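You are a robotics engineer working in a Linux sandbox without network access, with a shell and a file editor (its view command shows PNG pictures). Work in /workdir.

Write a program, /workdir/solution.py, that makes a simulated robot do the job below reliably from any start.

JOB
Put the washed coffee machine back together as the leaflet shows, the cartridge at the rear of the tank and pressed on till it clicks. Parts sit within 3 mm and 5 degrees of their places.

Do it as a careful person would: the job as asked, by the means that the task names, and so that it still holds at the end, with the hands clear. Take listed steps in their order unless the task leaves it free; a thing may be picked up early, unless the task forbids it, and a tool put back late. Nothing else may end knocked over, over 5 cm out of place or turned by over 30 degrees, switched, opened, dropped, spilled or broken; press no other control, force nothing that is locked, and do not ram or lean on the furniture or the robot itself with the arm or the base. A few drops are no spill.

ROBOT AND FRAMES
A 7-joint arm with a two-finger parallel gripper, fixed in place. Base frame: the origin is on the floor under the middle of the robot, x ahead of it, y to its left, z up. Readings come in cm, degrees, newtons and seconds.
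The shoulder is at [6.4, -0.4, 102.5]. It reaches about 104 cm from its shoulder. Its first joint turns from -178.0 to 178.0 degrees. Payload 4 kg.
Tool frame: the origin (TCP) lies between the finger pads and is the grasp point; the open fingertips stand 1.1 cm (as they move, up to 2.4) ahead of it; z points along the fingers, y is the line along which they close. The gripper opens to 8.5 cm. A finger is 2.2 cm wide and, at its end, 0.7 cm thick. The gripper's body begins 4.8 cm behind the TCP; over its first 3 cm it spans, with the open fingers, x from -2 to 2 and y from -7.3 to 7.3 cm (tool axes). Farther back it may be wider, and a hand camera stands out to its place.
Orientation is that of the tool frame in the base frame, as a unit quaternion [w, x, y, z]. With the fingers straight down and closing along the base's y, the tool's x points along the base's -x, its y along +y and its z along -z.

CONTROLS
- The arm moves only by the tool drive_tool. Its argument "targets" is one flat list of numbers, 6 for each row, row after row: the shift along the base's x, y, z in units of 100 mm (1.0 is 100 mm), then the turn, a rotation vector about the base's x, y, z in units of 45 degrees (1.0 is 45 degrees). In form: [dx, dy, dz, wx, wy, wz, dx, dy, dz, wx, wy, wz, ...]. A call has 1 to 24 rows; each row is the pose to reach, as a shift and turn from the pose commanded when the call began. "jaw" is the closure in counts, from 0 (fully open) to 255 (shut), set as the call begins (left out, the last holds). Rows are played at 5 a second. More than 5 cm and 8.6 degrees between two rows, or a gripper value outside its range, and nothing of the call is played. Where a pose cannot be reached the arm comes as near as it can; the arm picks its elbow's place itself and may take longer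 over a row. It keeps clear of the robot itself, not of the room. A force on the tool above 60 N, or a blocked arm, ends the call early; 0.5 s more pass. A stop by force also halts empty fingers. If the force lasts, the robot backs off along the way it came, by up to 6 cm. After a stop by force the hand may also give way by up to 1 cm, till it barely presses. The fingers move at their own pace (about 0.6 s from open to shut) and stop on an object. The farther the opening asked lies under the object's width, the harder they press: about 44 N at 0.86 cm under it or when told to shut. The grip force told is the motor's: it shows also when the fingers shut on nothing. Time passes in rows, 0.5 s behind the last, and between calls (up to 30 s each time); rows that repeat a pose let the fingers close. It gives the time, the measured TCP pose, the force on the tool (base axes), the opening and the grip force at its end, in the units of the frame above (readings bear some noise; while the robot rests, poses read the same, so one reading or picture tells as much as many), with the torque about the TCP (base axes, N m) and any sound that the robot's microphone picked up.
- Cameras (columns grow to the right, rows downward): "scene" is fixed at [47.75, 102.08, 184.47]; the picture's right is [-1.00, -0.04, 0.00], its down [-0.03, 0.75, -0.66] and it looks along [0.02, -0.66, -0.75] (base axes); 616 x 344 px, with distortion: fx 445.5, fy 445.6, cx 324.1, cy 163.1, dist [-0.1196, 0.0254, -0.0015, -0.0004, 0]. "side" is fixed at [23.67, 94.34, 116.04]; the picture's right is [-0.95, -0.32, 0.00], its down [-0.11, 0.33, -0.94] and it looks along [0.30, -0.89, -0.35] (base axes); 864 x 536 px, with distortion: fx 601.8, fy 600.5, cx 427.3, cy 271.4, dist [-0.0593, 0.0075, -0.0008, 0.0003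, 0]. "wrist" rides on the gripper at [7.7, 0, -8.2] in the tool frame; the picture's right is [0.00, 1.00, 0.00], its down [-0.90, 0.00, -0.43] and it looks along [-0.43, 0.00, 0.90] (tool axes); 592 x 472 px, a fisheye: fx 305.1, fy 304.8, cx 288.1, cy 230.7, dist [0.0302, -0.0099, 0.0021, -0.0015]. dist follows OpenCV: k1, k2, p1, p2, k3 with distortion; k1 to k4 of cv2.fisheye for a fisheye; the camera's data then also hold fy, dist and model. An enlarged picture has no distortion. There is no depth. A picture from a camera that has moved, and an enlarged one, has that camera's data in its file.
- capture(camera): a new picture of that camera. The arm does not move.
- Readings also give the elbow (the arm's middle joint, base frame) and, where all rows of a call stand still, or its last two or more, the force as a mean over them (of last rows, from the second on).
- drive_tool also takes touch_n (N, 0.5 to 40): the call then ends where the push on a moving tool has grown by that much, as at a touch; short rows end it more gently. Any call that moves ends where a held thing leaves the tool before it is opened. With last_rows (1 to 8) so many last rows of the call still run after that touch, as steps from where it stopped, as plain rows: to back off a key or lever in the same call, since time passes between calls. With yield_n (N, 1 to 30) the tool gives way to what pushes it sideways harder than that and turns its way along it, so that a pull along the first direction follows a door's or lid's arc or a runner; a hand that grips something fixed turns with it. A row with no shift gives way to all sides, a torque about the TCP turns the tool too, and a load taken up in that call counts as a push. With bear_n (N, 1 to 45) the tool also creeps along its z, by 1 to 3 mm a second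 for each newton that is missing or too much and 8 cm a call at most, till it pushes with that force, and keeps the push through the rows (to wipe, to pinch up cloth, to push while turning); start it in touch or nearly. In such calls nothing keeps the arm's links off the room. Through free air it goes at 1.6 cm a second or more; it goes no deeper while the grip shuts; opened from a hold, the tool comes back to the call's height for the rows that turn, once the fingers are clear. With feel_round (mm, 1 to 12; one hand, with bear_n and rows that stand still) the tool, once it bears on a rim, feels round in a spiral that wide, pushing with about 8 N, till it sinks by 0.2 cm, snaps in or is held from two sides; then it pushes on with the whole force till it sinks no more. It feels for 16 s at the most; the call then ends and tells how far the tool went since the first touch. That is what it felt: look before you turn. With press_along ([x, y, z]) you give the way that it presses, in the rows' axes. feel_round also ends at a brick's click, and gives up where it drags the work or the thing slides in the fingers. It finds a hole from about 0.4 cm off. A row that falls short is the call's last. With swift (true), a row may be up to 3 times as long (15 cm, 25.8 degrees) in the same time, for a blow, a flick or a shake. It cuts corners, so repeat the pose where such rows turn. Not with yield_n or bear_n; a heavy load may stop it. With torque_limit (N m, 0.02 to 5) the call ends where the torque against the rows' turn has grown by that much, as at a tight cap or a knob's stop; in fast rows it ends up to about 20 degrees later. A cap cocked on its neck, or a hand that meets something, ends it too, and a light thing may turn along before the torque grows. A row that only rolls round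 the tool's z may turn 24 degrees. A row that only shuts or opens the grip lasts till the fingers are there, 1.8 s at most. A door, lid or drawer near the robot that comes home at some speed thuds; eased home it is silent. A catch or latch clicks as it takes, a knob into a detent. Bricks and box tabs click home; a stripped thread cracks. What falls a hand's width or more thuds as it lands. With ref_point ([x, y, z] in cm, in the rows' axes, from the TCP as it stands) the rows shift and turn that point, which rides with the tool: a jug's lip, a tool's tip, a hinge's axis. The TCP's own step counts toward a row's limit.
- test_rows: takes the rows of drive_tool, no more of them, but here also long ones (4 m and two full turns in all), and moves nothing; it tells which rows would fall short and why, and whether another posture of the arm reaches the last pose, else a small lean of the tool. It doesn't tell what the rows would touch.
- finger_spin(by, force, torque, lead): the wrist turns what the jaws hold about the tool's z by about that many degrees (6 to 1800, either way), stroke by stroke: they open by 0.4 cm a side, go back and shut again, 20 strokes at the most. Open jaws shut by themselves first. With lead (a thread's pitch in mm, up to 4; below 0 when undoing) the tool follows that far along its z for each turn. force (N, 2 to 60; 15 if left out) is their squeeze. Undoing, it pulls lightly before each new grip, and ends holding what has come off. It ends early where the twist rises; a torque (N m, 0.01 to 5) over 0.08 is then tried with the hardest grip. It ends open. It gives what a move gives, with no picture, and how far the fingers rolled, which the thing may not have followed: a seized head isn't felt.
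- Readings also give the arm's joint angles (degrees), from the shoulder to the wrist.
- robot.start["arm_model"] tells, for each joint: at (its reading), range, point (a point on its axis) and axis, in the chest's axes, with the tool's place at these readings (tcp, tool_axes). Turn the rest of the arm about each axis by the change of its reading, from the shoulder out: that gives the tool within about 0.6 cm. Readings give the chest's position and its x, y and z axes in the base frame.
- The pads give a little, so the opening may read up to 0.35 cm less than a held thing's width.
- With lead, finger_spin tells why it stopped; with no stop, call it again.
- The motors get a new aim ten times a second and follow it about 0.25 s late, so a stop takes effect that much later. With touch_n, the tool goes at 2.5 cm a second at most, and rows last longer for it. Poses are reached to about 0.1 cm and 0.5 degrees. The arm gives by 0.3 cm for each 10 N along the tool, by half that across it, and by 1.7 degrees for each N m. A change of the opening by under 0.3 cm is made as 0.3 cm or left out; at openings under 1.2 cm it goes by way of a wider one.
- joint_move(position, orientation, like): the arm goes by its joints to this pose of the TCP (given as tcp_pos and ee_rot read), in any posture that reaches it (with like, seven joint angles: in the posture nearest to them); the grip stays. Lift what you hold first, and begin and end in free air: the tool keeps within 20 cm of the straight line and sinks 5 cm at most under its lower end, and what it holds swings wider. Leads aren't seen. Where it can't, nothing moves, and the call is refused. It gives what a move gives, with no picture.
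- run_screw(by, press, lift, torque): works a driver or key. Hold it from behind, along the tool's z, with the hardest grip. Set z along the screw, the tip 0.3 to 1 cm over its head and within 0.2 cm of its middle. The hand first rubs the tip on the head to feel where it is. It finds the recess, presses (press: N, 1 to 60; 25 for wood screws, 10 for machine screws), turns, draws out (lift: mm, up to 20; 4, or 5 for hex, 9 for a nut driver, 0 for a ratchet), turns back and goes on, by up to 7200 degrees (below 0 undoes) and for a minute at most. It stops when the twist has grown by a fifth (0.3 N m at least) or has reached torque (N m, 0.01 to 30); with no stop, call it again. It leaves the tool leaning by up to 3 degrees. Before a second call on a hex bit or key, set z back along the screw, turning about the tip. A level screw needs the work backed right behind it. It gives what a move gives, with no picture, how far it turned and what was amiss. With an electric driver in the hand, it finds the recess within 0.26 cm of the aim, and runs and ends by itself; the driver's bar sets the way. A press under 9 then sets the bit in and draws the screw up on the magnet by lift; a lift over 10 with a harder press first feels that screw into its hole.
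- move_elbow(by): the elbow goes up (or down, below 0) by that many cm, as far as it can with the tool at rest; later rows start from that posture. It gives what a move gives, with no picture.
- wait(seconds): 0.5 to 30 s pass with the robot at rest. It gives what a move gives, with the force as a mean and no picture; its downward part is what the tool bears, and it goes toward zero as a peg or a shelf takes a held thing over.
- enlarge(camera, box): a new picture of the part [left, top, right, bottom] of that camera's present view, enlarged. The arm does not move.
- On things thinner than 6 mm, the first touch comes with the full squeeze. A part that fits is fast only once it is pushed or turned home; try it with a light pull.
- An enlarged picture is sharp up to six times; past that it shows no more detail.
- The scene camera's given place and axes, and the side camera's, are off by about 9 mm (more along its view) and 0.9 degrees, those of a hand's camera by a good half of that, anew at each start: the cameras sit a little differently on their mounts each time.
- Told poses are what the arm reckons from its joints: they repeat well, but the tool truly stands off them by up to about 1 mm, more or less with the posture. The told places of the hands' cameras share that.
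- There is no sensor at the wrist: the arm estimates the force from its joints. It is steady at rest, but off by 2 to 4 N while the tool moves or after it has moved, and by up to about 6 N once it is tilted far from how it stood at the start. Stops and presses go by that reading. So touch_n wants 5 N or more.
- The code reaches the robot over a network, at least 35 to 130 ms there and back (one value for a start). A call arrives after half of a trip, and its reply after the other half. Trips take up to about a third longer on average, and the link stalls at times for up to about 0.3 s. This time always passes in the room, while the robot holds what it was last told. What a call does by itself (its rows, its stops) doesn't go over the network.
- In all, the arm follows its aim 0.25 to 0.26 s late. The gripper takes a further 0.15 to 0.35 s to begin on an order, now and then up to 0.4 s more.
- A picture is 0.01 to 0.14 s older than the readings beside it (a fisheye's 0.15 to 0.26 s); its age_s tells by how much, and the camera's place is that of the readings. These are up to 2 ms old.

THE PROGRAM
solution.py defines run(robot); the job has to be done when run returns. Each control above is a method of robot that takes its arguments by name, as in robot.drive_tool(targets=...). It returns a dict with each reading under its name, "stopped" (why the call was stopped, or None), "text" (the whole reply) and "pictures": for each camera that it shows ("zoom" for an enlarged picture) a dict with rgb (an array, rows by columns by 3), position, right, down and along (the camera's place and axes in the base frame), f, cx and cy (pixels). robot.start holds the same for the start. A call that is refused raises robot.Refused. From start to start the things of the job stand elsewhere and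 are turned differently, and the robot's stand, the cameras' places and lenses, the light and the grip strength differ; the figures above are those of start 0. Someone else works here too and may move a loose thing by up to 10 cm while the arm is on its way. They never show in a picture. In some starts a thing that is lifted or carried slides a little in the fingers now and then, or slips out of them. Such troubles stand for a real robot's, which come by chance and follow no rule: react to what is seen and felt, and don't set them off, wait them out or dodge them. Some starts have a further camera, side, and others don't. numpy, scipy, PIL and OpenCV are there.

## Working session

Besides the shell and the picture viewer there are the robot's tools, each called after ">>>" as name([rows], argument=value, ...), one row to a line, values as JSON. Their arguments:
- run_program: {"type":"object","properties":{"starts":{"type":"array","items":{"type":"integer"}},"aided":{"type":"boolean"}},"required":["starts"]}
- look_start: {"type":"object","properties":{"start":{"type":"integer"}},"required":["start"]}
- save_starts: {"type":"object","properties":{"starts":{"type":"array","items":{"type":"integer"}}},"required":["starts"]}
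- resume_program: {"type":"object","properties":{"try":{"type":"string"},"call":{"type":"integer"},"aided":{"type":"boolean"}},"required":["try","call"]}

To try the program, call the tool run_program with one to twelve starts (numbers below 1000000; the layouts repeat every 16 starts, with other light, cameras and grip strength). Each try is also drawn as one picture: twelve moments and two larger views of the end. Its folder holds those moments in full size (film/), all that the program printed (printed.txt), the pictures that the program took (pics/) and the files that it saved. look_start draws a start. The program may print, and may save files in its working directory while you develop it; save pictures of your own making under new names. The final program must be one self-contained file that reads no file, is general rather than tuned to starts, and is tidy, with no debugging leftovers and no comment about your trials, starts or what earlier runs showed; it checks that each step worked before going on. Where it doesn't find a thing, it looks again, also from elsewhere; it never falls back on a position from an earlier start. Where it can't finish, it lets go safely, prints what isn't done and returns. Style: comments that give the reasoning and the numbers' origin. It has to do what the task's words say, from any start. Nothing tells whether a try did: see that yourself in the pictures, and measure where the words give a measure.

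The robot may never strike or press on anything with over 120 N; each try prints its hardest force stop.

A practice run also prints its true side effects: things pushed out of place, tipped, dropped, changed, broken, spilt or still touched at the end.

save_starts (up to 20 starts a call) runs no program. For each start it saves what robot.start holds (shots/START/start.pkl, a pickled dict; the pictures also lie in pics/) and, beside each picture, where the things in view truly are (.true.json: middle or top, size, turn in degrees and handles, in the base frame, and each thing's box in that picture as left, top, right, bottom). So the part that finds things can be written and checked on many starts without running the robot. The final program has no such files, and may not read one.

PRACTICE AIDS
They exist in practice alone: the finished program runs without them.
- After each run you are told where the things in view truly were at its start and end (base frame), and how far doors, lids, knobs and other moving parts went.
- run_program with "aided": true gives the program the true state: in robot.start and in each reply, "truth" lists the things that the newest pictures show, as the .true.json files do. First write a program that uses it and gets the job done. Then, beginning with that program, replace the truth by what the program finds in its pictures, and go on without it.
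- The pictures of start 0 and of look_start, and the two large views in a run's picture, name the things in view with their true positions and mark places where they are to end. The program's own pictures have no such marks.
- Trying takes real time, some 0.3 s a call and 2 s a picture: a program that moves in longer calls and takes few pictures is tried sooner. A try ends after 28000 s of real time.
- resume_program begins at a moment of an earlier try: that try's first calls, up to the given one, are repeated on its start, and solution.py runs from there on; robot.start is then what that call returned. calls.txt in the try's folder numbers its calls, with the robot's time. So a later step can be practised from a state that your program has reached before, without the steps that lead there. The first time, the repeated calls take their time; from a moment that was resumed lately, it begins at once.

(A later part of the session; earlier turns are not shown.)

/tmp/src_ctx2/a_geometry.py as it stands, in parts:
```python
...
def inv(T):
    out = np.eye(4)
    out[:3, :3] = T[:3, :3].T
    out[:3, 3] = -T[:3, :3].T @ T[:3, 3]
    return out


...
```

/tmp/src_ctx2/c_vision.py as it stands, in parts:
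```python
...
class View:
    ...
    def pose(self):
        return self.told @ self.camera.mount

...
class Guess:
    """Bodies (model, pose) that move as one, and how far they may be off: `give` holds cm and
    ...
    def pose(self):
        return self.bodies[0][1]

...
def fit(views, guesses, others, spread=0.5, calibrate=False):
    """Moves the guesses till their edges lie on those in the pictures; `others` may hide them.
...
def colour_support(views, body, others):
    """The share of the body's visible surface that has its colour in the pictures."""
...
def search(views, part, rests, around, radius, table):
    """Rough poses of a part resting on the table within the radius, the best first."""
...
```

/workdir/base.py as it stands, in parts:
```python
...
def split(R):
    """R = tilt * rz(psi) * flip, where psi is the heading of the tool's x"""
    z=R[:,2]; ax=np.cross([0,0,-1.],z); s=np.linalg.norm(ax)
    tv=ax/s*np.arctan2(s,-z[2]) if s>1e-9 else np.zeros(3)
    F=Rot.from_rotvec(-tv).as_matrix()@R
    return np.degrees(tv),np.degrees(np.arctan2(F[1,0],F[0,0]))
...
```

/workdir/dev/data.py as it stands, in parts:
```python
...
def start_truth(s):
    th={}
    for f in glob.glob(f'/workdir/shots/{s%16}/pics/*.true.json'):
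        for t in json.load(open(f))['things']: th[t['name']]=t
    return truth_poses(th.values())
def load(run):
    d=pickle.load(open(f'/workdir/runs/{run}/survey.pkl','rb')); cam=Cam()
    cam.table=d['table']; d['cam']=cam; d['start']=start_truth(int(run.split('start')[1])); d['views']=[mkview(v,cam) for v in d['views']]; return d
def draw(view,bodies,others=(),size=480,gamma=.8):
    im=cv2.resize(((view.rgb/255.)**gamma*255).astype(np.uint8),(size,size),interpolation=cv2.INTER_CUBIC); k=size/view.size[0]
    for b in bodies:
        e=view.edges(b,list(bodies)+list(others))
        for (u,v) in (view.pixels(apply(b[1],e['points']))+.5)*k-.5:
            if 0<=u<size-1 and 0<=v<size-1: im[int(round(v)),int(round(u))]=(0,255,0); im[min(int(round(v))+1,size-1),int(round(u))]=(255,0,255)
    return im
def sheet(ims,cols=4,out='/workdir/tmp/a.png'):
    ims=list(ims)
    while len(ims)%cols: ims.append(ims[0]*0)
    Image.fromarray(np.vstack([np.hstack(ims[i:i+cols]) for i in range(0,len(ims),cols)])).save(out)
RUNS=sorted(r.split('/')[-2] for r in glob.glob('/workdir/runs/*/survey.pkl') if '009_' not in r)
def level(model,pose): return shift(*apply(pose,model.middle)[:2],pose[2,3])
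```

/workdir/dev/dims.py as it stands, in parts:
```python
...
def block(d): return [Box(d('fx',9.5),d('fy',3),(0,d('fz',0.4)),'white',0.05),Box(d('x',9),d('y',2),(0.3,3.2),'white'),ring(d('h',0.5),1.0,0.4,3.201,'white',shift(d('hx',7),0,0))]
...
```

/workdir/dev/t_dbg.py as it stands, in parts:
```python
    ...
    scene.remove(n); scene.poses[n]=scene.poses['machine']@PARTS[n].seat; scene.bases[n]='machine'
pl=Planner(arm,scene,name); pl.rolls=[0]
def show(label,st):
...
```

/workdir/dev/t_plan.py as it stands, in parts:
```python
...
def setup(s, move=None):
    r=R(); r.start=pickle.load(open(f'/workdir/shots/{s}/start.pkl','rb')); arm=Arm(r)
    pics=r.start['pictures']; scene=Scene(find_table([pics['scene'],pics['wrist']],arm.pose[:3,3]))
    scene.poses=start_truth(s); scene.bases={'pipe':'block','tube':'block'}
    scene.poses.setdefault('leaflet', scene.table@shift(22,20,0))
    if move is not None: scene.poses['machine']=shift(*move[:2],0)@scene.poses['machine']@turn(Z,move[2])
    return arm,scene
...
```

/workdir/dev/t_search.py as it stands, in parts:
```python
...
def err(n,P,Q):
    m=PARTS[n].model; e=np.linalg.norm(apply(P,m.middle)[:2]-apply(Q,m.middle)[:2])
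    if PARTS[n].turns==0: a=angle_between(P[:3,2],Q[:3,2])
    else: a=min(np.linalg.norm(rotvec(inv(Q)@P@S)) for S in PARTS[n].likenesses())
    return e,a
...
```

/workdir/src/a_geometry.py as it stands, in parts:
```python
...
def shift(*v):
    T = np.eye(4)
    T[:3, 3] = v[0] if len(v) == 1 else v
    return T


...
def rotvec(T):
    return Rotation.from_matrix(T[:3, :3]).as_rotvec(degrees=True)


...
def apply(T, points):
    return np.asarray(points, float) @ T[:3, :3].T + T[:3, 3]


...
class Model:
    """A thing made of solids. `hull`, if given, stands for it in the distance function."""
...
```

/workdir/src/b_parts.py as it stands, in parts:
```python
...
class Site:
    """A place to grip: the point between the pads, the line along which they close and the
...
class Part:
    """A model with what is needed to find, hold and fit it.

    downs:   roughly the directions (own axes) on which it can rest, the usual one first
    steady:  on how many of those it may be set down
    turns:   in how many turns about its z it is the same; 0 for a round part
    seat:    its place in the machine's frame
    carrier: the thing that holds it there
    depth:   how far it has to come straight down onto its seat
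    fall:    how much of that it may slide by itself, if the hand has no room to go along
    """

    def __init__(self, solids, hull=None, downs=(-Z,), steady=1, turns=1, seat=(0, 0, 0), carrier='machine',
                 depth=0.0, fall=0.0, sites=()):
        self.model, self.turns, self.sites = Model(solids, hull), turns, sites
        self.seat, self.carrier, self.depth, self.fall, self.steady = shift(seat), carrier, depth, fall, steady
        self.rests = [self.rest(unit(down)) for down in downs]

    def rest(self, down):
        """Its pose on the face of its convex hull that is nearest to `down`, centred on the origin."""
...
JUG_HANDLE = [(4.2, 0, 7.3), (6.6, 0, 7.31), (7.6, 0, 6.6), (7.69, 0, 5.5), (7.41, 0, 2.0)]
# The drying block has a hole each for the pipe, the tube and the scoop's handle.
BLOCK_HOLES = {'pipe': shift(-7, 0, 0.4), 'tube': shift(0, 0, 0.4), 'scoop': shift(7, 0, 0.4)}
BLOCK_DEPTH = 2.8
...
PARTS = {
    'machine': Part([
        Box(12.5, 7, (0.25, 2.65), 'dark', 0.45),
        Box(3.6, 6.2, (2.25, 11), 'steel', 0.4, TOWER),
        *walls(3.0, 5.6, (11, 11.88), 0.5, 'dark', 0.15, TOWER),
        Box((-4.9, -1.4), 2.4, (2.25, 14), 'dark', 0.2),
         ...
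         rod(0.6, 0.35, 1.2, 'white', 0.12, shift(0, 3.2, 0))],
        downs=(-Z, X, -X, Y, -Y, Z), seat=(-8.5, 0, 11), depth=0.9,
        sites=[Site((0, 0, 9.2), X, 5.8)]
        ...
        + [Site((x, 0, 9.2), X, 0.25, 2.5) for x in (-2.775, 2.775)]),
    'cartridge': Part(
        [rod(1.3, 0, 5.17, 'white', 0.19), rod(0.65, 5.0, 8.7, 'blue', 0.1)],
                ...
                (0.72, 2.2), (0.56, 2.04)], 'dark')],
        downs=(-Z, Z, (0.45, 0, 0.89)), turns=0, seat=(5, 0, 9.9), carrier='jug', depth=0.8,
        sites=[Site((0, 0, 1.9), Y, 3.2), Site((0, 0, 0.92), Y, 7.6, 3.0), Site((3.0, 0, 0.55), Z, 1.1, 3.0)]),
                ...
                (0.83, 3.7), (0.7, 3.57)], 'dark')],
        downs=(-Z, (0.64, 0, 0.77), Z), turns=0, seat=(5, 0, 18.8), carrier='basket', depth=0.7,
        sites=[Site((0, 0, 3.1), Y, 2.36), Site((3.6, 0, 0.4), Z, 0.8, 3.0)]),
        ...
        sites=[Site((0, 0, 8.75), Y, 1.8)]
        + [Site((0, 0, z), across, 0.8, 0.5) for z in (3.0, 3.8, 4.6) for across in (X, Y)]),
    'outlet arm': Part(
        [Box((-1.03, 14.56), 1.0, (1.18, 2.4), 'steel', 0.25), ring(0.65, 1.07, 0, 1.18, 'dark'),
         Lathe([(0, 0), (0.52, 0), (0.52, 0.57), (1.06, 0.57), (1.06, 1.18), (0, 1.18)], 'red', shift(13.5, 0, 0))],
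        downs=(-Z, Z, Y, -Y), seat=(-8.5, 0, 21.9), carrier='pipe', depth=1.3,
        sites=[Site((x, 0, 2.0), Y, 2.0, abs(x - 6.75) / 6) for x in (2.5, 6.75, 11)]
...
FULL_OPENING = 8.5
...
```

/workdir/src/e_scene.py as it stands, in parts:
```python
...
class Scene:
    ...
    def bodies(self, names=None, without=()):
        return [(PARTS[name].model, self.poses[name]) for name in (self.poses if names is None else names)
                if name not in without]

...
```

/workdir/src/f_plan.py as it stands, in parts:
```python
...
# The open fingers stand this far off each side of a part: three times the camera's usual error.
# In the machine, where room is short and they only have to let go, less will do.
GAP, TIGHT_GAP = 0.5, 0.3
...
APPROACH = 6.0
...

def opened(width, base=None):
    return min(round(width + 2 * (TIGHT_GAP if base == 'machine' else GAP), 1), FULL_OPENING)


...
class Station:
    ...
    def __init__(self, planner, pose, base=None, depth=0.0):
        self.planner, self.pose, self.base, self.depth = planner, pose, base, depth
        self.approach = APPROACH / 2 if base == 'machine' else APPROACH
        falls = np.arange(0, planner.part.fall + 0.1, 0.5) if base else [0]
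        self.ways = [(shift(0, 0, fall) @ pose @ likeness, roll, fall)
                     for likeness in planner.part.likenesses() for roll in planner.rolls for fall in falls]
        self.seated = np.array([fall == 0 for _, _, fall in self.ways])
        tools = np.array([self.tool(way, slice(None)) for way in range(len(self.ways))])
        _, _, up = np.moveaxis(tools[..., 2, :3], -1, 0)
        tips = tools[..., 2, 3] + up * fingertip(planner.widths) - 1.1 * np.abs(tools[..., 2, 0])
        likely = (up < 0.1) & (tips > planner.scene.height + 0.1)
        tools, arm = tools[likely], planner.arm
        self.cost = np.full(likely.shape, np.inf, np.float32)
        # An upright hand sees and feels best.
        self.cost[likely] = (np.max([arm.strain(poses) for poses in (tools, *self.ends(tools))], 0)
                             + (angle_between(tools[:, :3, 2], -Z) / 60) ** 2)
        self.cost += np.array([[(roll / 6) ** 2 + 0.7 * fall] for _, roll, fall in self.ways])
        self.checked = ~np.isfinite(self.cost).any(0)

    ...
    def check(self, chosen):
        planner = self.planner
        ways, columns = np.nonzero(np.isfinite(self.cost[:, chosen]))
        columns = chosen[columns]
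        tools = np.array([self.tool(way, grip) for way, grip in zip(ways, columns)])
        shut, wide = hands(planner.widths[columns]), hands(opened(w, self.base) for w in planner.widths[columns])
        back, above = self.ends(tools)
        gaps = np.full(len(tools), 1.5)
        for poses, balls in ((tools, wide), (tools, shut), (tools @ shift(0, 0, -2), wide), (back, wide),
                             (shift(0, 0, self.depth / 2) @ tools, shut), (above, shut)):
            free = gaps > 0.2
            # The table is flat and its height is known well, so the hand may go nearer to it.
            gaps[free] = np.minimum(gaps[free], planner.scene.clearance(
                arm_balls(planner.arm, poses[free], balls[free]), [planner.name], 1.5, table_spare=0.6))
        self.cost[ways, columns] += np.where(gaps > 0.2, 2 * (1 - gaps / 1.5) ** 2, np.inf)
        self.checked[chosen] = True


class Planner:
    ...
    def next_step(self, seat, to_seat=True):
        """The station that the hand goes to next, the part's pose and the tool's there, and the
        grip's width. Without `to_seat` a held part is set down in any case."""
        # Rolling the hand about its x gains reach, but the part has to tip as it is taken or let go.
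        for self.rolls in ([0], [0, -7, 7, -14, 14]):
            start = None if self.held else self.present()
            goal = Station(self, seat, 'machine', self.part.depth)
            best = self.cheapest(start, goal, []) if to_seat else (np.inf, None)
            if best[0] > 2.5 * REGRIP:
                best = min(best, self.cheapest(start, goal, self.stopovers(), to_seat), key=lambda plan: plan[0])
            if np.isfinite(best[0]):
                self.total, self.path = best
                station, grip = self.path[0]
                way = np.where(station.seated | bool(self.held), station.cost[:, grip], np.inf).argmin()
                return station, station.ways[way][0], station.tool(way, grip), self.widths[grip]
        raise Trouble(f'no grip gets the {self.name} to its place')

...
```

```bash
cd /workdir/dev; for s in 1 4 15; do python3 t_dbg.py $s scoop | head -7; done; cat > t_map.py <<'EOF'
from t_plan import *
ims=[]
for s in range(16):
    arm,scene=setup(s); im=np.full((330,330,3),255,np.uint8)
    def px(p): return np.round(np.stack([165-p[...,1]*2.6+(60 if s%4==3 and s<12 else 0),290-p[...,0]*2.6],-1)).astype(np.int32)
    cv2.polylines(im,[px(apply(scene.table,[(-60,-35,0),(60,-35,0),(60,35,0),(-60,35,0)]))],True,(150,150,150))
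    cv2.circle(im,tuple(px(arm.shoulder).tolist()),int(72.6*2.6),(0,200,0)); cv2.circle(im,tuple(px(arm.shoulder).tolist()),5,(0,0,0))
    for n,P in scene.poses.items():
        m=PARTS[n].model; pts=px(apply(P,m.points))
        c={'scoop':(255,0,255),'cartridge':(0,0,255),'machine':(90,90,90),'leaflet':(220,220,180),'tank':(0,150,150),'block':(200,200,200),'outlet arm':(255,100,0)}.get(n,(140,140,170))
        for f in m.faces: cv2.fillConvexPoly(im,pts[f],c)
    for q,c in (((-2.2,-5.2,0),(255,0,255)),((-8.5,0,0),(0,255,255))): cv2.circle(im,tuple(px(apply(scene.poses['machine'],q)).tolist()),3,c,-1)
    cv2.putText(im,str(s),(5,20),0,.7,(255,0,0),2); ims.append(im)
sheet(ims)
EOF
python3 t_map.py
```

```text
start optimistic 526 checked 0
    {}
       machine [3.0, 3.0]       outlet arm [3.0, 3.0]       scoop [0.02, 0.51]       block [-0.32, -0.51]       leaflet [3.0, 3.0]       tank [3.0, 3.0]       cartridge [3.0, 3.0]       pipe [3.0, 3.0]       tank lid [3.0, 3.0]       jug [3.0, 3.0]       jug lid [3.0, 3.0]       tube [3.0, 3.0]       bracket [3.0, 3.0]       basket [3.0, 3.0]       mesh [3.0, 3.0]       basket lid [3.0, 3.0]
goal optimistic 689 checked 81
    {0: 3.3, 10: 3.9, 40: 4.0, 50: 3.2, 60: 4.4, 70: 5.1}
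both 0
None [ 50.   -18.35  74.9 ] [ 0. -1. -0.]
start optimistic 512 checked 0
    {}
       machine [3.0, 3.0]       outlet arm [3.0, 3.0]       scoop [0.02, 0.51]       block [-0.14, -0.27]       leaflet [3.0, 3.0]       tank [3.0, 3.0]       cartridge [3.0, 3.0]       pipe [3.0, 3.0]       tank lid [3.0, 3.0]       jug [3.0, 3.0]       jug lid [3.0, 3.0]       tube [3.0, 3.0]       bracket [3.0, 3.0]       basket [3.0, 3.0]       mesh [3.0, 3.0]       basket lid [3.0, 3.0]
goal optimistic 590 checked 92
    {0: 3.3, 10: 3.9, 40: 3.8, 50: 3.1, 60: 3.6, 70: 3.8, 80: 5.1}
both 0
None [55.   -5.35 74.9 ] [ 0. -1. -0.]
start optimistic 787 checked 49
    {80: 3.6, 90: 1.9, 100: 2.4, 110: 2.8, 120: 3.1}
goal optimistic 235 checked 46
    {40: 4.3, 50: 4.2, 60: 5.5}
both 0
None [ 53.   -12.35  74.9 ] [ 0. -1. -0.]
  stop optimistic 582 checked 175
```

View /workdir/tmp/a.png

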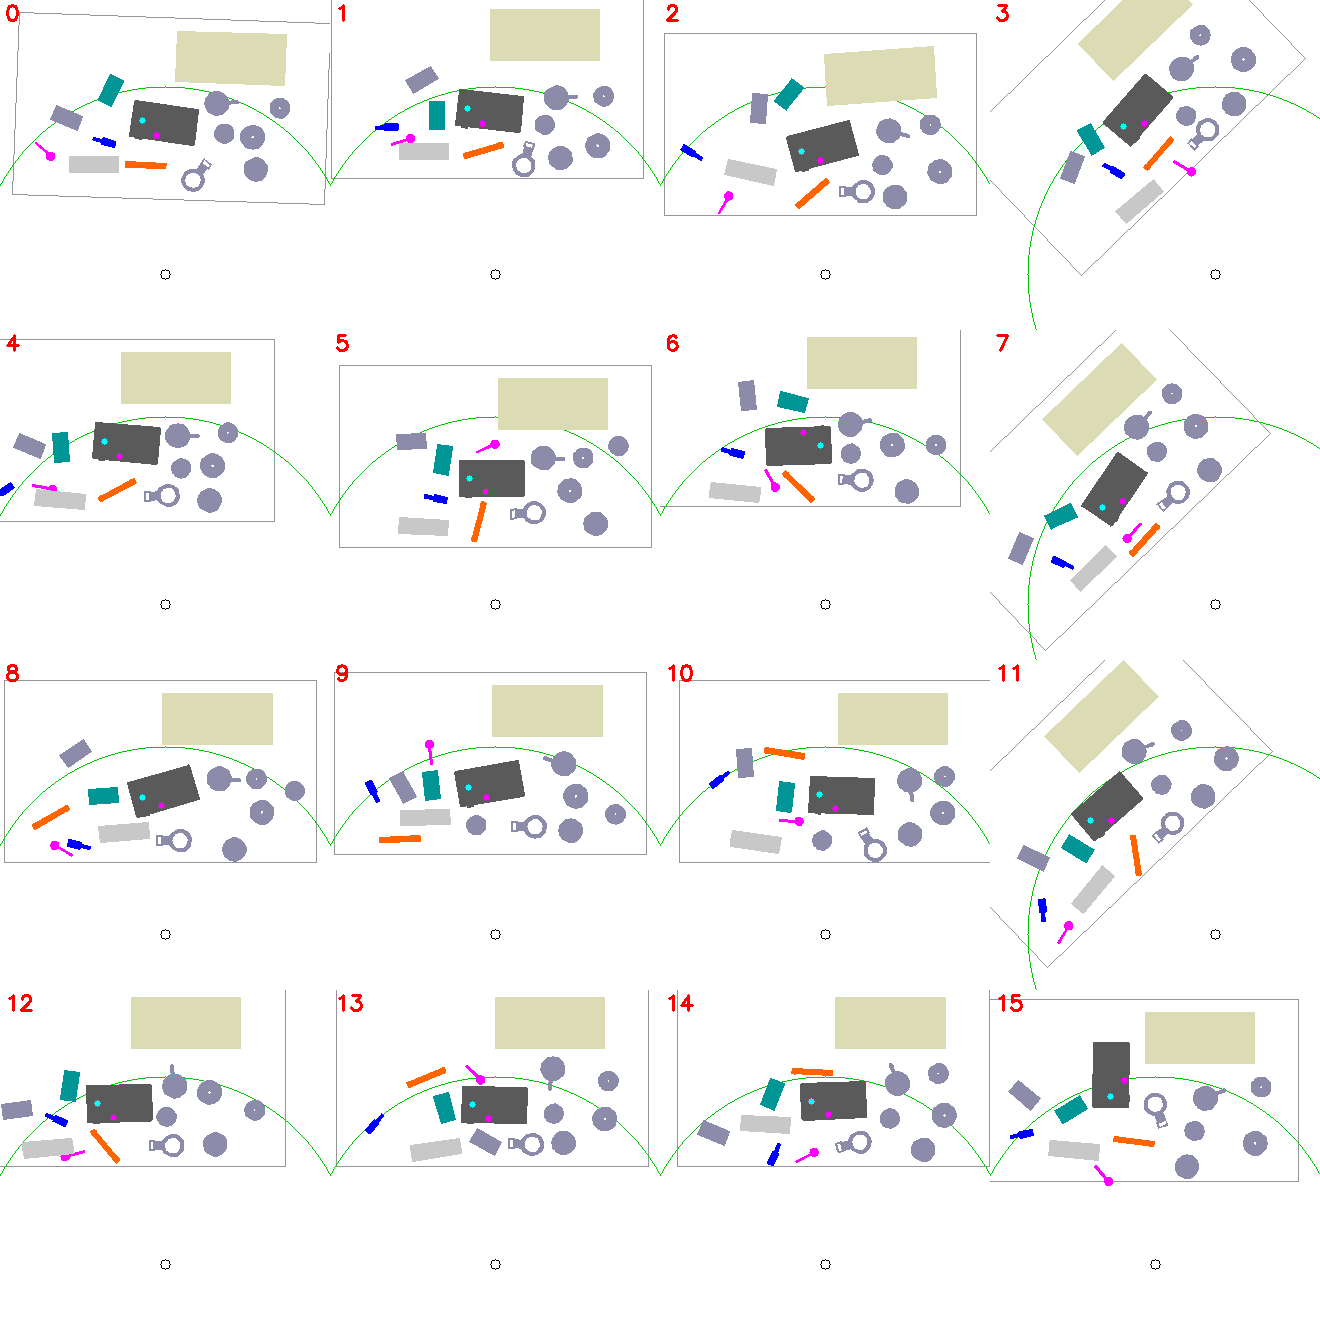

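```bash
cd /workdir/dev; cat > /tmp/t.py <<'EOF'
import sys; sys.path.insert(0,'/workdir/dev')
from t_plan import *
for s in (1,4,12,15,7,13,8):
    T=start_truth(s); P=inv(T['block'])@T['scoop']
    print(s,apply(P,[(0,0,0),(0,0,3.8),(0,0,7.7)]).round(2).tolist())
d=load('010_start12'); ims=[draw(v,[],size=592) for v in d['views'] if v.kind in('scoop','block')]
sheet(ims,2)
EOF
python3 /tmp/t.py; grep -h -A12 'scoop' /workdir/shots/{1,4,12}/pics/*scene*.true.json | tr -d ' \n' | head -c 1500
```

```text
1 [[-12.55, 2.74, 0.9], [-8.91, 3.85, 0.9], [-5.18, 4.99, 0.9]]
4 [[-10.99, 4.54, 0.68], [-7.22, 4.15, 0.94], [-3.35, 3.74, 1.21]]
12 [[13.93, -2.6, 0.78], [10.18, -3.19, 1.04], [6.34, -3.8, 1.31]]
15 [[8.76, -5.45, 0.9], [11.49, -8.09, 0.9], [14.3, -10.8, 0.9]]
7 [[25.09, -0.32, 0.9], [21.3, -0.52, 0.9], [17.4, -0.72, 0.9]]
13 [[16.62, 30.06, 0.9], [18.85, 26.98, 0.9], [21.14, 23.83, 0.9]]
8 [[-20.62, -6.98, 0.9], [-23.77, -4.86, 0.9], [-27.0, -2.68, 0.9]]
{"time_s":0.0,"things":[{"name":"coffeemachine","centre":[68.8,2.3,82.5],"size":[25.0,14.0,17.0],"yaw":-96.0,"tilt":0,"foot_top_z":[74.0,91.0],"box":[265,123,359,204]},{"name":"watertank","centre":[67.3,22.6,79.0],"size":[5.8,11.0,10.0],"yaw":-90.0,"tilt":0,"foot_top_z":[74.0,84.0],"box":[244,173,297,232]},{"name":"riserpipe","centre":[53.5,34.5,80.2],"size":[1.2,1.2,11.7],"yaw":-90.0,"tilt":0,"foot_top_z":[74.4,86.1],"box":[283,240,291,270]},{"name":"tanklid","centre":[81.0,28.3,75.2],"size":[5.8,11.0,2.5],"yaw":31.0,"tilt":0,"foot_top_z":[74.0,76.5],"box":[201,189,234,224]},{"name":"coffeejug","centre":[74.2,-25.2,78.0],"size":[13.1,9.2,8.0],"yaw":-87.0,"tilt":0,"foot_top_z":[74.0,82.0],"box":[330,91,359,128]},{"name":"juglid","centre":[74.7,-41.6,75.1],"size":[7.6,7.4,2.2],"yaw":-76.0,"tilt":0,"foot_top_z":[74.0,76.2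],"box":[358,89,379,101]},{"name":"mixingtube","centre":[53.5,27.5,78.6],"size":[2.2,2.1,8.5],"yaw":-90.0,"tilt":0,"foot_top_z":[74.4,82.9],"box":[301,226,311,248]},{"name":"basketbracket","centre":[50.4,-11.5,75.4],"size":[13.4,8.6,2.8],"yaw":165.0,"tilt":0,"foot_top_z":[74.0,76.8],"box":[372,145,415,181]},{"name":"filterbasket","centre":[50.9,-25.0,77.0],"size":[9.0,9.0,6.0],"yaw":-78.0,"tilt":0,"foot_top_z":[74.0,80.0],"box":[398,118,429,147]},{"name":"meshfilter","centre":[63.7,-18.9,76.3],"size":[7.3,7.3,4.7],"yaw":-89.0,"tilt":0,"foot_top_z":[74.0,78.7],"box":[354,119,379,142]},{"name":"basketlid","centre":[55.7,-39.3,75.8],"size":[9.2,9.2,3.7],"yaw":5.0,
```

View /workdir/tmp/a.png

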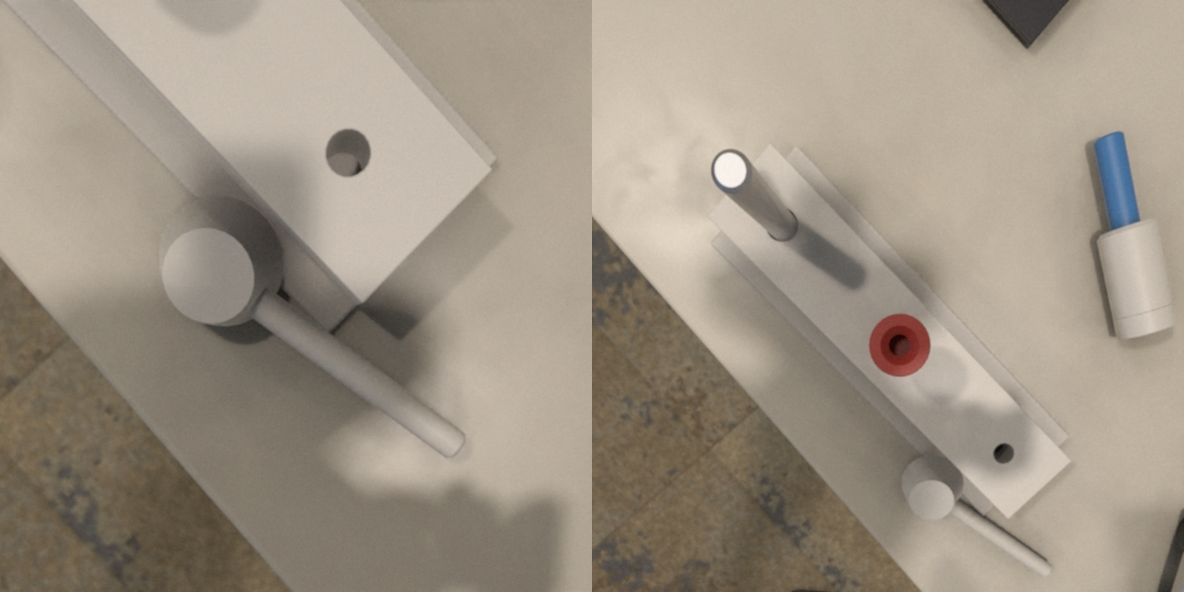

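```bash
cd /workdir
python3 - <<'EOF'
p='src/b_parts.py'; s=open(p).read()
s=s.replace("""        + [Site((0, 0, z), across, 0.8, 0.5) for z in (3.0, 3.8, 4.6) for across in (X, Y)]),""",
"""        + [Site((0, 0, z), across, 0.8, 0.5 + (z < 3)) for z in (1.0, 2.0, 3.0, 3.8, 4.6) for across in (X, Y)]),""")
s=s.replace("""# The drying block has a hole each for the pipe, the tube and the scoop's handle.
BLOCK_HOLES = {'pipe': shift(-7, 0, 0.4), 'tube': shift(0, 0, 0.4), 'scoop': shift(7, 0, 0.4)}""",
"""# The holes of the drying block. The tube's, once it is free, takes the scoop's handle with room to spare.
BLOCK_HOLES = {'pipe': shift(-7, 0, 0.4), 'tube': shift(0, 0, 0.4), 'scoop': shift(0, 0, 0.4)}""")
s=s.replace("""    fall:    how much of that it may slide by itself, if the hand has no room to go along
""","""    fall:    how much of that it may slide by itself, if the hand has no room to go along
    mark:    for a part whose ends look much alike, the colour that tells them apart
""")
s=s.replace("fall=0.0, sites=()):","fall=0.0, mark=None, sites=()):")
s=s.replace("self.model, self.turns, self.sites = Model(solids, hull), turns, sites","self.model, self.turns, self.mark, self.sites = Model(solids, hull), turns, mark, sites")
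s=s.replace("seat=(-8.5, 0, 11), depth=0.9,","seat=(-8.5, 0, 11), depth=0.9, mark='white',")
s=s.replace("carrier='pipe', depth=1.3,","carrier='pipe', depth=1.3, mark='red',")
s=s.replace("carrier='jug', depth=0.8","depth=0.8").replace("seat=(5, 0, 18.8), carrier='basket',","seat=(5, 0, 18.8),")
s=s.replace("    carrier: the thing that holds it there\n","    carrier: the thing that it has to fit closely there\n")
open(p,'w').write(s)
p='src/f_plan.py'; s=open(p).read()
s=s.replace("""# In the machine, where room is short and they only have to let go, less will do.""","""# Where room is short, as in the machine, less has to do.""")
s=s.replace("""def opened(width, base=None):
    return min(round(width + 2 * (TIGHT_GAP if base == 'machine' else GAP), 1), FULL_OPENING)
""","""def opened(width, gap=GAP):
    return min(round(width + 2 * gap, 1), FULL_OPENING)
""")
s=s.replace("""        self.approach = APPROACH / 2 if base == 'machine' else APPROACH
""","""        self.approach, self.gap = (APPROACH / 2, TIGHT_GAP) if base == 'machine' else (APPROACH, planner.gap)
""")
s=s.replace("opened(w, self.base)","opened(w, self.gap)")
s=s.replace("for self.rolls in ([0], [0, -7, 7, -14, 14]):","for self.gap, self.rolls in ((GAP, [0]), (TIGHT_GAP, [0]), (GAP, [0, -7, 7, -14, 14])):")
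open(p,'w').write(s)
EOF
cd dev; sed -i 's/pl.rolls=\[0\]/pl.rolls=[0]; pl.gap=.5/' t_dbg.py; python3 t_plan.py 1 4 12 | grep -E 'scoop|FAIL'
cat > t_find.py <<'EOF'
from data import *
from f_plan import *
exec(open('t_search.py').read().split('for run')[0])
for run in RUNS[int(sys.argv[1])::2]:
    d=load(run); T=d['start']; sv=[v for v in d['views'] if v.kind in('survey','wide')]; t0=time.time()
    cal=[v for v in d['views'] if v.kind=='calib']; m=PARTS['machine'].model
    g=Guess([(m,T['machine'])],[.5,.5,0,0,0,2],T['machine']); fit(cal,[g],[],.6,True)
    h=g.pose[2,3]; table=d['table'].copy(); table[2,3]=h; d['cam'].table=table
    print(run,'mount',d['cam'].mount[:3,3],rotvec(d['cam'].mount),'h',round(h,2),round(g.support,2))
    for n in PARTS:
        if n in ('pipe','tube'): continue
        model=PARTS[n].model
        c=search(sv,PARTS[n],PARTS[n].rests[:1],table[:3,3],70,table); line=''
        for P in c[:4]:
            g=Guess([(model,P)],[1,1,0.02,.2,.2,8],level(model,P)); oth=[(m,T['machine'])]*(n!='machine')
            fit(sv,[g],oth,.9); col=colour_support(sv,g.bodies[0],oth)
            e=err(n,g.pose,T[n]) if n in T else (-1,-1)
            line+=f' | {g.support:.2f} {col:.2f} e{e[0]:.1f},{e[1]:.0f}'
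        print(f'   {n:11s}',line)
    print('  t',time.time()-t0)
EOF
(OMP_NUM_THREADS=1 python3 t_find.py 0 > /tmp/p1.txt & OMP_NUM_THREADS=1 python3 t_find.py 1 > /tmp/p2.txt; wait); cat /tmp/p1.txt /tmp/p2.txt
```

```text
{'tank': 2868, 'cartridge': 2358, 'pipe': 1926, 'tank lid': 926, 'jug': 2638, 'jug lid': 1124, 'tube': 1162, 'bracket': 2978, 'basket': 158, 'mesh': 1002, 'basket lid': 864, 'scoop': 5892, 'outlet arm': 2145} 6.031886339187622
  scoop        17.9  4.1s t[0 c0.9] t[0 c0.7] t[40 c1.6] block[50f1.0 c1.5] block[0 c0.0] machine[0f2.0 c2.6] grips z1.0a0w0.8/c2.2 z4.1a0w0.8/c1.8 z8.7a-90w1.8/c0.7
  scoop        19.2  4.1s t[6 c1.1] t[10 c0.5] t[40 c1.6] block[50f1.0 c1.5] block[0 c0.0] machine[0f2.0 c2.6] grips z0.2a0w0.8/c3.5 z4.1a0w0.8/c1.8 z8.7a90w1.8/c0.7
  scoop        14.3  2.8s t[6 c1.5] block[80f2.0 c5.2] block[0 c0.0] machine[0f2.0 c2.7] grips z2.4a180w0.8/c1.2 z8.7a-90w1.8/c0.7
010_start0 mount [ 0.27 -0.01 -0.06] [-0.75  0.52  0.03] h 74.07 0.83
   machine      | 0.76 0.78 e0.4,0 | 0.76 0.78 e0.4,0 | 0.76 0.78 e0.4,0 | 0.43 0.65 e0.5,180
   block        | 0.73 0.64 e0.1,0 | 0.73 0.64 e0.1,0 | 0.73 0.64 e0.1,0 | 0.73 0.64 e0.1,0
   leaflet      | 0.45 0.93 e-1.0,-1 | 0.30 0.77 e-1.0,-1 | 0.55 0.90 e-1.0,-1 | 0.24 0.76 e-1.0,-1
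   tank         | 0.67 0.82 e0.1,179 | 0.69 0.80 e0.1,1 | 0.67 0.82 e0.1,179 | 0.69 0.80 e0.1,1
   cartridge    | 0.69 0.74 e0.2,1 | 0.69 0.74 e0.2,1 | 0.69 0.74 e0.2,1 | 0.65 0.74 e0.2,1
   tank lid     | 0.75 0.96 e0.2,1 | 0.75 0.96 e0.2,1 | 0.75 0.96 e0.2,1 | 0.75 0.96 e0.2,1
   jug          | 0.80 0.91 e0.3,0 | 0.80 0.91 e0.3,0 | 0.80 0.91 e0.3,0 | 0.80 0.91 e0.3,0
   jug lid      | 0.81 0.98 e0.1,0 | 0.81 0.98 e0.1,0 | 0.81 0.98 e0.1,0 | 0.81 0.98 e0.1,0
   bracket      | 0.72 0.86 e0.2,0 | 0.72 0.86 e0.2,0 | 0.72 0.86 e0.2,0 | 0.72 0.86 e0.2,0
   basket       | 0.66 0.81 e0.1,0 | 0.66 0.81 e0.1,0 | 0.66 0.81 e0.1,0 | 0.67 0.81 e0.1,0
   mesh         | 0.73 0.91 e0.2,0 | 0.73 0.91 e0.2,0 | 0.73 0.91 e0.2,0 | 0.73 0.91 e0.2,0
   basket lid   | 0.84 0.96 e0.1,0 | 0.84 0.96 e0.1,0 | 0.84 0.96 e0.1,0 | 0.84 0.96 e0.1,0
   scoop        | 0.75 0.60 e0.2,1 | 0.75 0.60 e0.2,1 | 0.48 0.93 e94.2,39 | 0.46 0.92 e78.6,31
   outlet arm   | 0.78 0.78 e0.1,0 | 0.20 0.20 e20.4,54 | 0.78 0.78 e0.1,0 | 0.25 0.08 e35.6,116
  t 12.885062217712402
010_start3 mount [-0.3  -0.05 -0.43] [ 0.25 -0.4  -0.55] h 73.98 0.82
   machine      | 0.77 0.83 e0.2,0 | 0.77 0.83 e0.2,0 | 0.77 0.83 e0.2,0 | 0.27 0.58 e3.9,21
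   block        | 0.76 0.54 e0.2,1 | 0.76 0.54 e0.2,1 | 0.76 0.54 e0.2,1 | 0.76 0.54 e0.2,1
   leaflet      | 0.58 0.93 e-1.0,-1 | 0.29 0.90 e-1.0,-1 | 0.20 0.47 e-1.0,-1 | 0.15 0.43 e-1.0,-1
   tank         | 0.64 0.85 e0.1,0 | 0.64 0.85 e0.1,0 | 0.62 0.85 e0.1,180 | 0.62 0.85 e0.1,180
   cartridge    | 0.63 0.81 e0.2,0 | 0.63 0.81 e0.2,0 | 0.63 0.81 e0.2,0 | 0.32 0.80 e48.6,4
   tank lid     | 0.74 0.96 e0.1,0 | 0.74 0.96 e0.1,0 | 0.74 0.96 e0.1,0 | 0.74 0.96 e0.1,0
   jug          | 0.80 0.88 e0.3,0 | 0.80 0.88 e0.3,0 | 0.80 0.88 e0.3,0 | 0.75 0.86 e0.5,11
   jug lid      | 0.81 0.97 e0.2,0 | 0.81 0.97 e0.2,0 | 0.81 0.97 e0.2,0 | 0.42 0.97 e18.5,0
   bracket      | 0.74 0.88 e0.1,0 | 0.74 0.88 e0.1,0 | 0.74 0.88 e0.1,0 | 0.74 0.88 e0.1,0
   basket       | 0.68 0.80 e0.2,0 | 0.67 0.80 e0.2,0 | 0.35 0.96 e94.9,0 | 0.31 0.84 e90.0,0
   mesh         | 0.75 0.88 e0.2,0 | 0.74 0.87 e0.2,0 | 0.75 0.88 e0.2,0 | 0.75 0.87 e0.2,0
   basket lid   | 0.83 0.98 e0.2,0 | 0.83 0.98 e0.2,0 | 0.83 0.98 e0.2,0 | 0.83 0.98 e0.2,0
   scoop        | 0.74 0.66 e0.2,1 | 0.74 0.66 e0.2,1 | 0.74 0.66 e0.2,1 | 0.74 0.66 e0.2,1
   outlet arm   | 0.71 0.85 e0.1,178 | 0.73 0.86 e0.1,1 | 0.71 0.84 e0.2,178 | 0.71 0.84 e0.1,178
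  t 11.762120962142944
010_start6 mount [ 0.32  0.45 -0.36] [ 0.27 -0.34  0.43] h 74.03 0.87
   machine      | 0.83 0.81 e0.1,0 | 0.83 0.81 e0.1,0 | 0.83 0.81 e0.1,0 | 0.32 0.68 e0.9,176
   block        | 0.76 0.64 e0.2,0 | 0.39 0.88 e79.6,3 | 0.55 0.69 e64.4,6 | 0.31 0.61 e95.4,64
   leaflet      | 0.45 0.88 e-1.0,-1 | 0.40 0.92 e-1.0,-1 | 0.64 0.91 e-1.0,-1 | 0.38 0.93 e-1.0,-1
   tank         | 0.74 0.83 e0.1,180 | 0.76 0.82 e0.1,0 | 0.76 0.82 e0.1,0 | 0.75 0.83 e0.1,180
   cartridge    | 0.72 0.76 e0.3,0 | 0.72 0.76 e0.3,0 | 0.72 0.76 e0.3,0 | 0.72 0.76 e0.3,0
   tank lid     | 0.77 0.98 e0.2,0 | 0.77 0.98 e0.2,0 | 0.77 0.98 e0.2,0 | 0.77 0.98 e0.2,0
   jug          | 0.82 0.94 e0.2,0 | 0.82 0.94 e0.2,0 | 0.82 0.94 e0.2,0 | 0.82 0.94 e0.2,0
   jug lid      | 0.85 0.97 e0.2,0 | 0.85 0.97 e0.2,0 | 0.85 0.97 e0.2,0 | 0.38 0.88 e74.4,0
   bracket      | 0.80 0.89 e0.2,0 | 0.80 0.89 e0.2,0 | 0.80 0.89 e0.2,0 | 0.80 0.89 e0.2,0
   basket       | 0.78 0.90 e0.2,0 | 0.78 0.90 e0.2,0 | 0.78 0.90 e0.2,0 | 0.78 0.90 e0.2,0
   mesh         | 0.81 0.92 e0.1,0 | 0.82 0.93 e0.1,0 | 0.81 0.92 e0.1,0 | 0.82 0.93 e0.1,0
   basket lid   | 0.88 0.96 e0.1,0 | 0.88 0.96 e0.1,0 | 0.88 0.96 e0.1,0 | 0.88 0.96 e0.1,0
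   scoop        | 0.70 0.60 e0.2,6 | 0.70 0.61 e0.2,6 | 0.70 0.60 e0.2,6 | 0.70 0.60 e0.2,6
   outlet arm   | 0.74 0.88 e0.2,0 | 0.20 0.19 e41.2,165 | 0.20 0.31 e15.3,67 | 0.50 0.74 e65.2,119
  t 11.586161375045776
010_start8 mount [-0.56  0.56 -0.59] [ 0.22 -0.52  0.42] h 73.93 0.83
   machine      | 0.78 0.84 e0.2,0 | 0.32 0.60 e0.8,180 | 0.78 0.84 e0.2,0 | 0.29 0.54 e1.2,174
   block        | 0.70 0.71 e0.2,0 | 0.70 0.71 e0.2,0 | 0.70 0.71 e0.2,0 | 0.70 0.71 e0.2,0
   leaflet      | 0.36 0.95 e-1.0,-1 | 0.43 0.91 e-1.0,-1 | 0.15 0.79 e-1.0,-1 | 0.26 0.81 e-1.0,-1
   tank         | 0.66 0.91 e0.2,0 | 0.63 0.92 e0.2,180 | 0.66 0.91 e0.2,0 | 0.66 0.91 e0.2,0
   cartridge    | 0.68 0.78 e0.3,0 | 0.68 0.78 e0.3,0 | 0.50 0.55 e3.7,177 | 0.47 0.51 e16.6,46
   tank lid     | 0.74 0.99 e0.2,0 | 0.74 0.99 e0.2,0 | 0.74 0.99 e0.2,0 | 0.74 0.99 e0.2,0
   jug          | 0.82 0.94 e0.2,1 | 0.74 0.87 e1.4,38 | 0.82 0.94 e0.2,1 | 0.82 0.94 e0.2,1
   jug lid      | 0.85 0.98 e0.2,0 | 0.85 0.98 e0.2,0 | 0.85 0.98 e0.2,0 | 0.85 0.98 e0.2,0
   bracket      | 0.77 0.94 e0.1,0 | 0.77 0.94 e0.1,0 | 0.77 0.94 e0.1,0 | 0.77 0.94 e0.1,0
   basket       | 0.73 0.77 e0.2,0 | 0.72 0.77 e0.2,0 | 0.73 0.77 e0.2,0 | 0.31 0.73 e93.9,0
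   mesh         | 0.68 0.79 e0.2,0 | 0.68 0.79 e0.2,0 | 0.38 0.06 e16.1,0 | 0.37 0.06 e14.9,0
   basket lid   | 0.84 0.99 e0.2,0 | 0.83 0.99 e0.2,0 | 0.83 0.99 e0.2,0 | 0.36 0.75 e13.0,0
   scoop        | 0.76 0.75 e0.1,1 | 0.76 0.75 e0.1,1 | 0.48 0.96 e92.4,10 | 0.44 0.79 e23.8,163
   outlet arm   | 0.79 0.96 e0.3,0 | 0.80 0.96 e0.3,0 | 0.18 0.23 e21.6,158 | 0.06 0.02 e69.7,81
  t 11.74702262878418
010_start12 mount [-0.32 -0.14 -0.88] [ 0.08  0.11 -0.13] h 73.92 0.8
   machine      | 0.75 0.80 e0.2,0 | 0.75 0.80 e0.2,0 | 0.75 0.80 e0.2,0 | 0.75 0.80 e0.2,0
   block        | 0.67 0.73 e0.1,0 | 0.29 0.62 e91.8,53 | 0.34 0.68 e91.7,55 | 0.41 0.57 e85.8,63
   leaflet      | 0.38 0.84 e-1.0,-1 | 0.30 0.81 e-1.0,-1 | 0.40 0.86 e-1.0,-1 | 0.42 0.97 e-1.0,-1
   tank         | 0.64 0.80 e0.2,1 | 0.64 0.80 e0.2,1 | 0.64 0.80 e0.2,1 | 0.62 0.78 e0.2,180
   cartridge    | 0.67 0.70 e0.1,0 | 0.67 0.70 e0.1,0 | 0.67 0.70 e0.1,0 | 0.67 0.70 e0.1,0
   tank lid     | 0.80 0.94 e0.1,0 | 0.80 0.95 e0.1,0 | 0.80 0.94 e0.1,0 | 0.80 0.95 e0.1,0
   jug          | 0.75 0.87 e0.1,1 | 0.75 0.87 e0.1,0 | 0.76 0.87 e0.1,0 | 0.75 0.87 e0.1,0
   jug lid      | 0.79 0.98 e0.2,0 | 0.79 0.98 e0.2,0 | 0.79 0.98 e0.2,0 | 0.38 0.98 e19.6,0
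   bracket      | 0.75 0.88 e0.1,0 | 0.75 0.88 e0.1,0 | 0.75 0.88 e0.1,0 | 0.75 0.88 e0.1,0
   basket       | 0.66 0.84 e0.1,0 | 0.66 0.84 e0.1,0 | 0.66 0.84 e0.1,0 | 0.28 0.00 e19.0,0
   mesh         | 0.71 0.89 e0.2,0 | 0.72 0.89 e0.2,0 | 0.71 0.89 e0.2,0 | 0.72 0.89 e0.2,0
   basket lid   | 0.79 0.98 e0.1,0 | 0.79 0.98 e0.1,0 | 0.79 0.98 e0.1,0 | 0.37 0.80 e19.4,0
   scoop        | 0.64 0.78 e0.1,5 | 0.64 0.78 e0.1,5 | 0.18 0.07 e14.6,18 | 0.38 0.77 e81.6,83
   outlet arm   | 0.17 0.15 e48.8,13 | 0.80 0.78 e0.1,1 | 0.21 0.49 e9.4,45 | 0.44 0.84 e43.5,30
  t 12.816260576248169
010_start5 mount [-0.23 -0.2  -1.09] [-0.8   0.15  0.15] h 73.99 0.85
   machine      | 0.76 0.78 e0.2,0 | 0.77 0.78 e0.2,0 | 0.77 0.78 e0.2,0 | 0.76 0.79 e0.2,0
   block        | 0.38 0.64 e80.4,68 | 0.46 0.54 e75.1,78 | 0.76 0.60 e0.2,0 | 0.76 0.60 e0.3,0
   leaflet      | 0.53 0.92 e-1.0,-1 | 0.65 0.91 e-1.0,-1 | 0.28 0.73 e-1.0,-1 | 0.26 0.58 e-1.0,-1
   tank         | 0.70 0.91 e0.1,0 | 0.67 0.91 e0.1,180 | 0.67 0.91 e0.1,180 | 0.70 0.91 e0.1,0
   cartridge    | 0.68 0.76 e0.1,2 | 0.68 0.76 e0.1,2 | 0.68 0.76 e0.1,2 | 0.54 0.55 e54.9,8
   tank lid     | 0.70 0.94 e0.2,0 | 0.70 0.94 e0.2,0 | 0.70 0.94 e0.2,0 | 0.70 0.94 e0.2,0
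   jug          | 0.80 0.93 e0.2,0 | 0.80 0.93 e0.2,0 | 0.80 0.93 e0.2,0 | 0.80 0.93 e0.2,0
   jug lid      | 0.77 0.97 e0.1,0 | 0.77 0.97 e0.1,0 | 0.77 0.97 e0.1,0 | 0.77 0.97 e0.1,0
   bracket      | 0.77 0.91 e0.2,0 | 0.77 0.91 e0.2,0 | 0.77 0.91 e0.2,0 | 0.77 0.91 e0.2,0
   basket       | 0.79 0.89 e0.2,0 | 0.79 0.89 e0.2,0 | 0.79 0.89 e0.2,0 | 0.41 0.77 e103.4,0
   mesh         | 0.80 0.79 e0.1,0 | 0.80 0.79 e0.1,0 | 0.80 0.79 e0.1,0 | 0.80 0.79 e0.1,0
   basket lid   | 0.84 0.95 e0.2,0 | 0.84 0.95 e0.2,0 | 0.84 0.95 e0.2,0 | 0.84 0.95 e0.2,0
   scoop        | 0.74 0.49 e0.1,0 | 0.73 0.49 e0.1,0 | 0.73 0.49 e0.1,0 | 0.74 0.49 e0.1,0
   outlet arm   | 0.81 0.84 e0.4,180 | 0.81 0.84 e0.4,180 | 0.82 0.85 e0.3,180 | 0.83 0.87 e0.3,0
  t 11.146825075149536
010_start7 mount [ 0.14  0.19 -0.91] [-0.25 -0.04  0.2 ] h 73.94 0.85
   machine      | 0.81 0.81 e0.1,1 | 0.37 0.63 e0.8,178 | 0.38 0.64 e0.8,179 | 0.81 0.81 e0.1,1
   block        | 0.75 0.65 e0.2,0 | 0.75 0.65 e0.2,0 | 0.75 0.65 e0.2,0 | 0.75 0.65 e0.2,0
   leaflet      | 0.41 0.85 e-1.0,-1 | 0.51 0.92 e-1.0,-1 | 0.58 0.93 e-1.0,-1 | 0.23 0.59 e-1.0,-1
   tank         | 0.70 0.86 e0.1,0 | 0.70 0.86 e0.1,0 | 0.66 0.86 e0.1,180 | 0.70 0.86 e0.1,0
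   cartridge    | 0.75 0.82 e0.3,0 | 0.75 0.82 e0.3,0 | 0.76 0.82 e0.3,0 | 0.75 0.82 e0.3,0
   tank lid     | 0.77 0.97 e0.1,0 | 0.77 0.97 e0.1,0 | 0.77 0.97 e0.1,0 | 0.25 0.77 e83.8,89
   jug          | 0.81 0.94 e0.1,1 | 0.81 0.94 e0.1,1 | 0.81 0.94 e0.1,1 | 0.72 0.86 e2.8,94
   jug lid      | 0.85 0.98 e0.1,0 | 0.85 0.98 e0.1,0 | 0.85 0.98 e0.1,0 | 0.85 0.98 e0.1,0
   bracket      | 0.78 0.91 e0.2,0 | 0.78 0.91 e0.2,0 | 0.78 0.91 e0.2,0 | 0.78 0.91 e0.2,0
   basket       | 0.78 0.86 e0.2,0 | 0.78 0.86 e0.2,0 | 0.78 0.86 e0.2,0 | 0.78 0.86 e0.2,0
   mesh         | 0.77 0.90 e0.1,0 | 0.77 0.90 e0.1,0 | 0.77 0.90 e0.1,0 | 0.77 0.90 e0.1,0
   basket lid   | 0.88 0.98 e0.1,0 | 0.88 0.98 e0.1,0 | 0.88 0.98 e0.1,0 | 0.88 0.98 e0.1,0
   scoop        | 0.78 0.60 e0.2,0 | 0.78 0.60 e0.2,0 | 0.77 0.60 e0.2,0 | 0.78 0.60 e0.2,0
   outlet arm   | 0.83 0.87 e0.2,1 | 0.14 0.12 e43.9,55 | 0.55 0.87 e52.4,95 | 0.14 0.59 e21.1,66
  t 11.076776504516602
010_start9 mount [-0.16 -0.12 -0.21] [ 0.07  0.74 -0.49] h 73.95 0.81
   machine      | 0.73 0.78 e0.2,0 | 0.73 0.78 e0.2,0 | 0.73 0.78 e0.2,0 | 0.73 0.78 e0.2,0
   block        | 0.70 0.76 e0.4,0 | 0.70 0.76 e0.4,0 | 0.40 0.85 e72.8,12 | 0.54 0.77 e60.9,2
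   leaflet      | 0.45 0.93 e-1.0,-1 | 0.43 0.87 e-1.0,-1 | 0.40 0.87 e-1.0,-1 | 0.38 0.90 e-1.0,-1
   tank         | 0.68 0.95 e0.2,1 | 0.68 0.95 e0.2,1 | 0.68 0.95 e0.2,1 | 0.68 0.95 e0.2,1
   cartridge    | 0.69 0.76 e0.3,0 | 0.69 0.77 e0.3,0 | 0.69 0.76 e0.3,0 | 0.69 0.77 e0.3,0
   tank lid     | 0.71 0.91 e0.3,0 | 0.71 0.91 e0.3,0 | 0.71 0.91 e0.3,0 | 0.49 0.50 e29.0,18
   jug          | 0.77 0.89 e0.4,0 | 0.77 0.89 e0.4,0 | 0.77 0.89 e0.4,0 | 0.70 0.83 e3.7,142
   jug lid      | 0.78 0.94 e0.5,0 | 0.78 0.94 e0.5,0 | 0.43 0.93 e17.5,0 | 0.43 0.93 e17.3,0
   bracket      | 0.74 0.87 e0.4,0 | 0.74 0.87 e0.4,0 | 0.74 0.87 e0.4,0 | 0.74 0.87 e0.4,0
   basket       | 0.67 0.80 e0.5,0 | 0.67 0.81 e0.5,0 | 0.67 0.80 e0.5,0 | 0.67 0.80 e0.5,0
   mesh         | 0.71 0.89 e0.4,0 | 0.71 0.89 e0.4,0 | 0.71 0.89 e0.4,0 | 0.71 0.89 e0.4,0
   basket lid   | 0.80 0.93 e0.5,0 | 0.80 0.93 e0.5,0 | 0.80 0.93 e0.5,0 | 0.80 0.93 e0.5,0
   scoop        | 0.73 0.73 e0.2,0 | 0.73 0.73 e0.2,0 | 0.73 0.73 e0.2,0 | 0.73 0.73 e0.2,0
   outlet arm   | 0.31 0.26 e19.3,56 | 0.82 0.81 e0.6,180 | 0.82 0.81 e0.6,180 | 0.48 0.77 e59.5,86
  t 11.549012184143066
```

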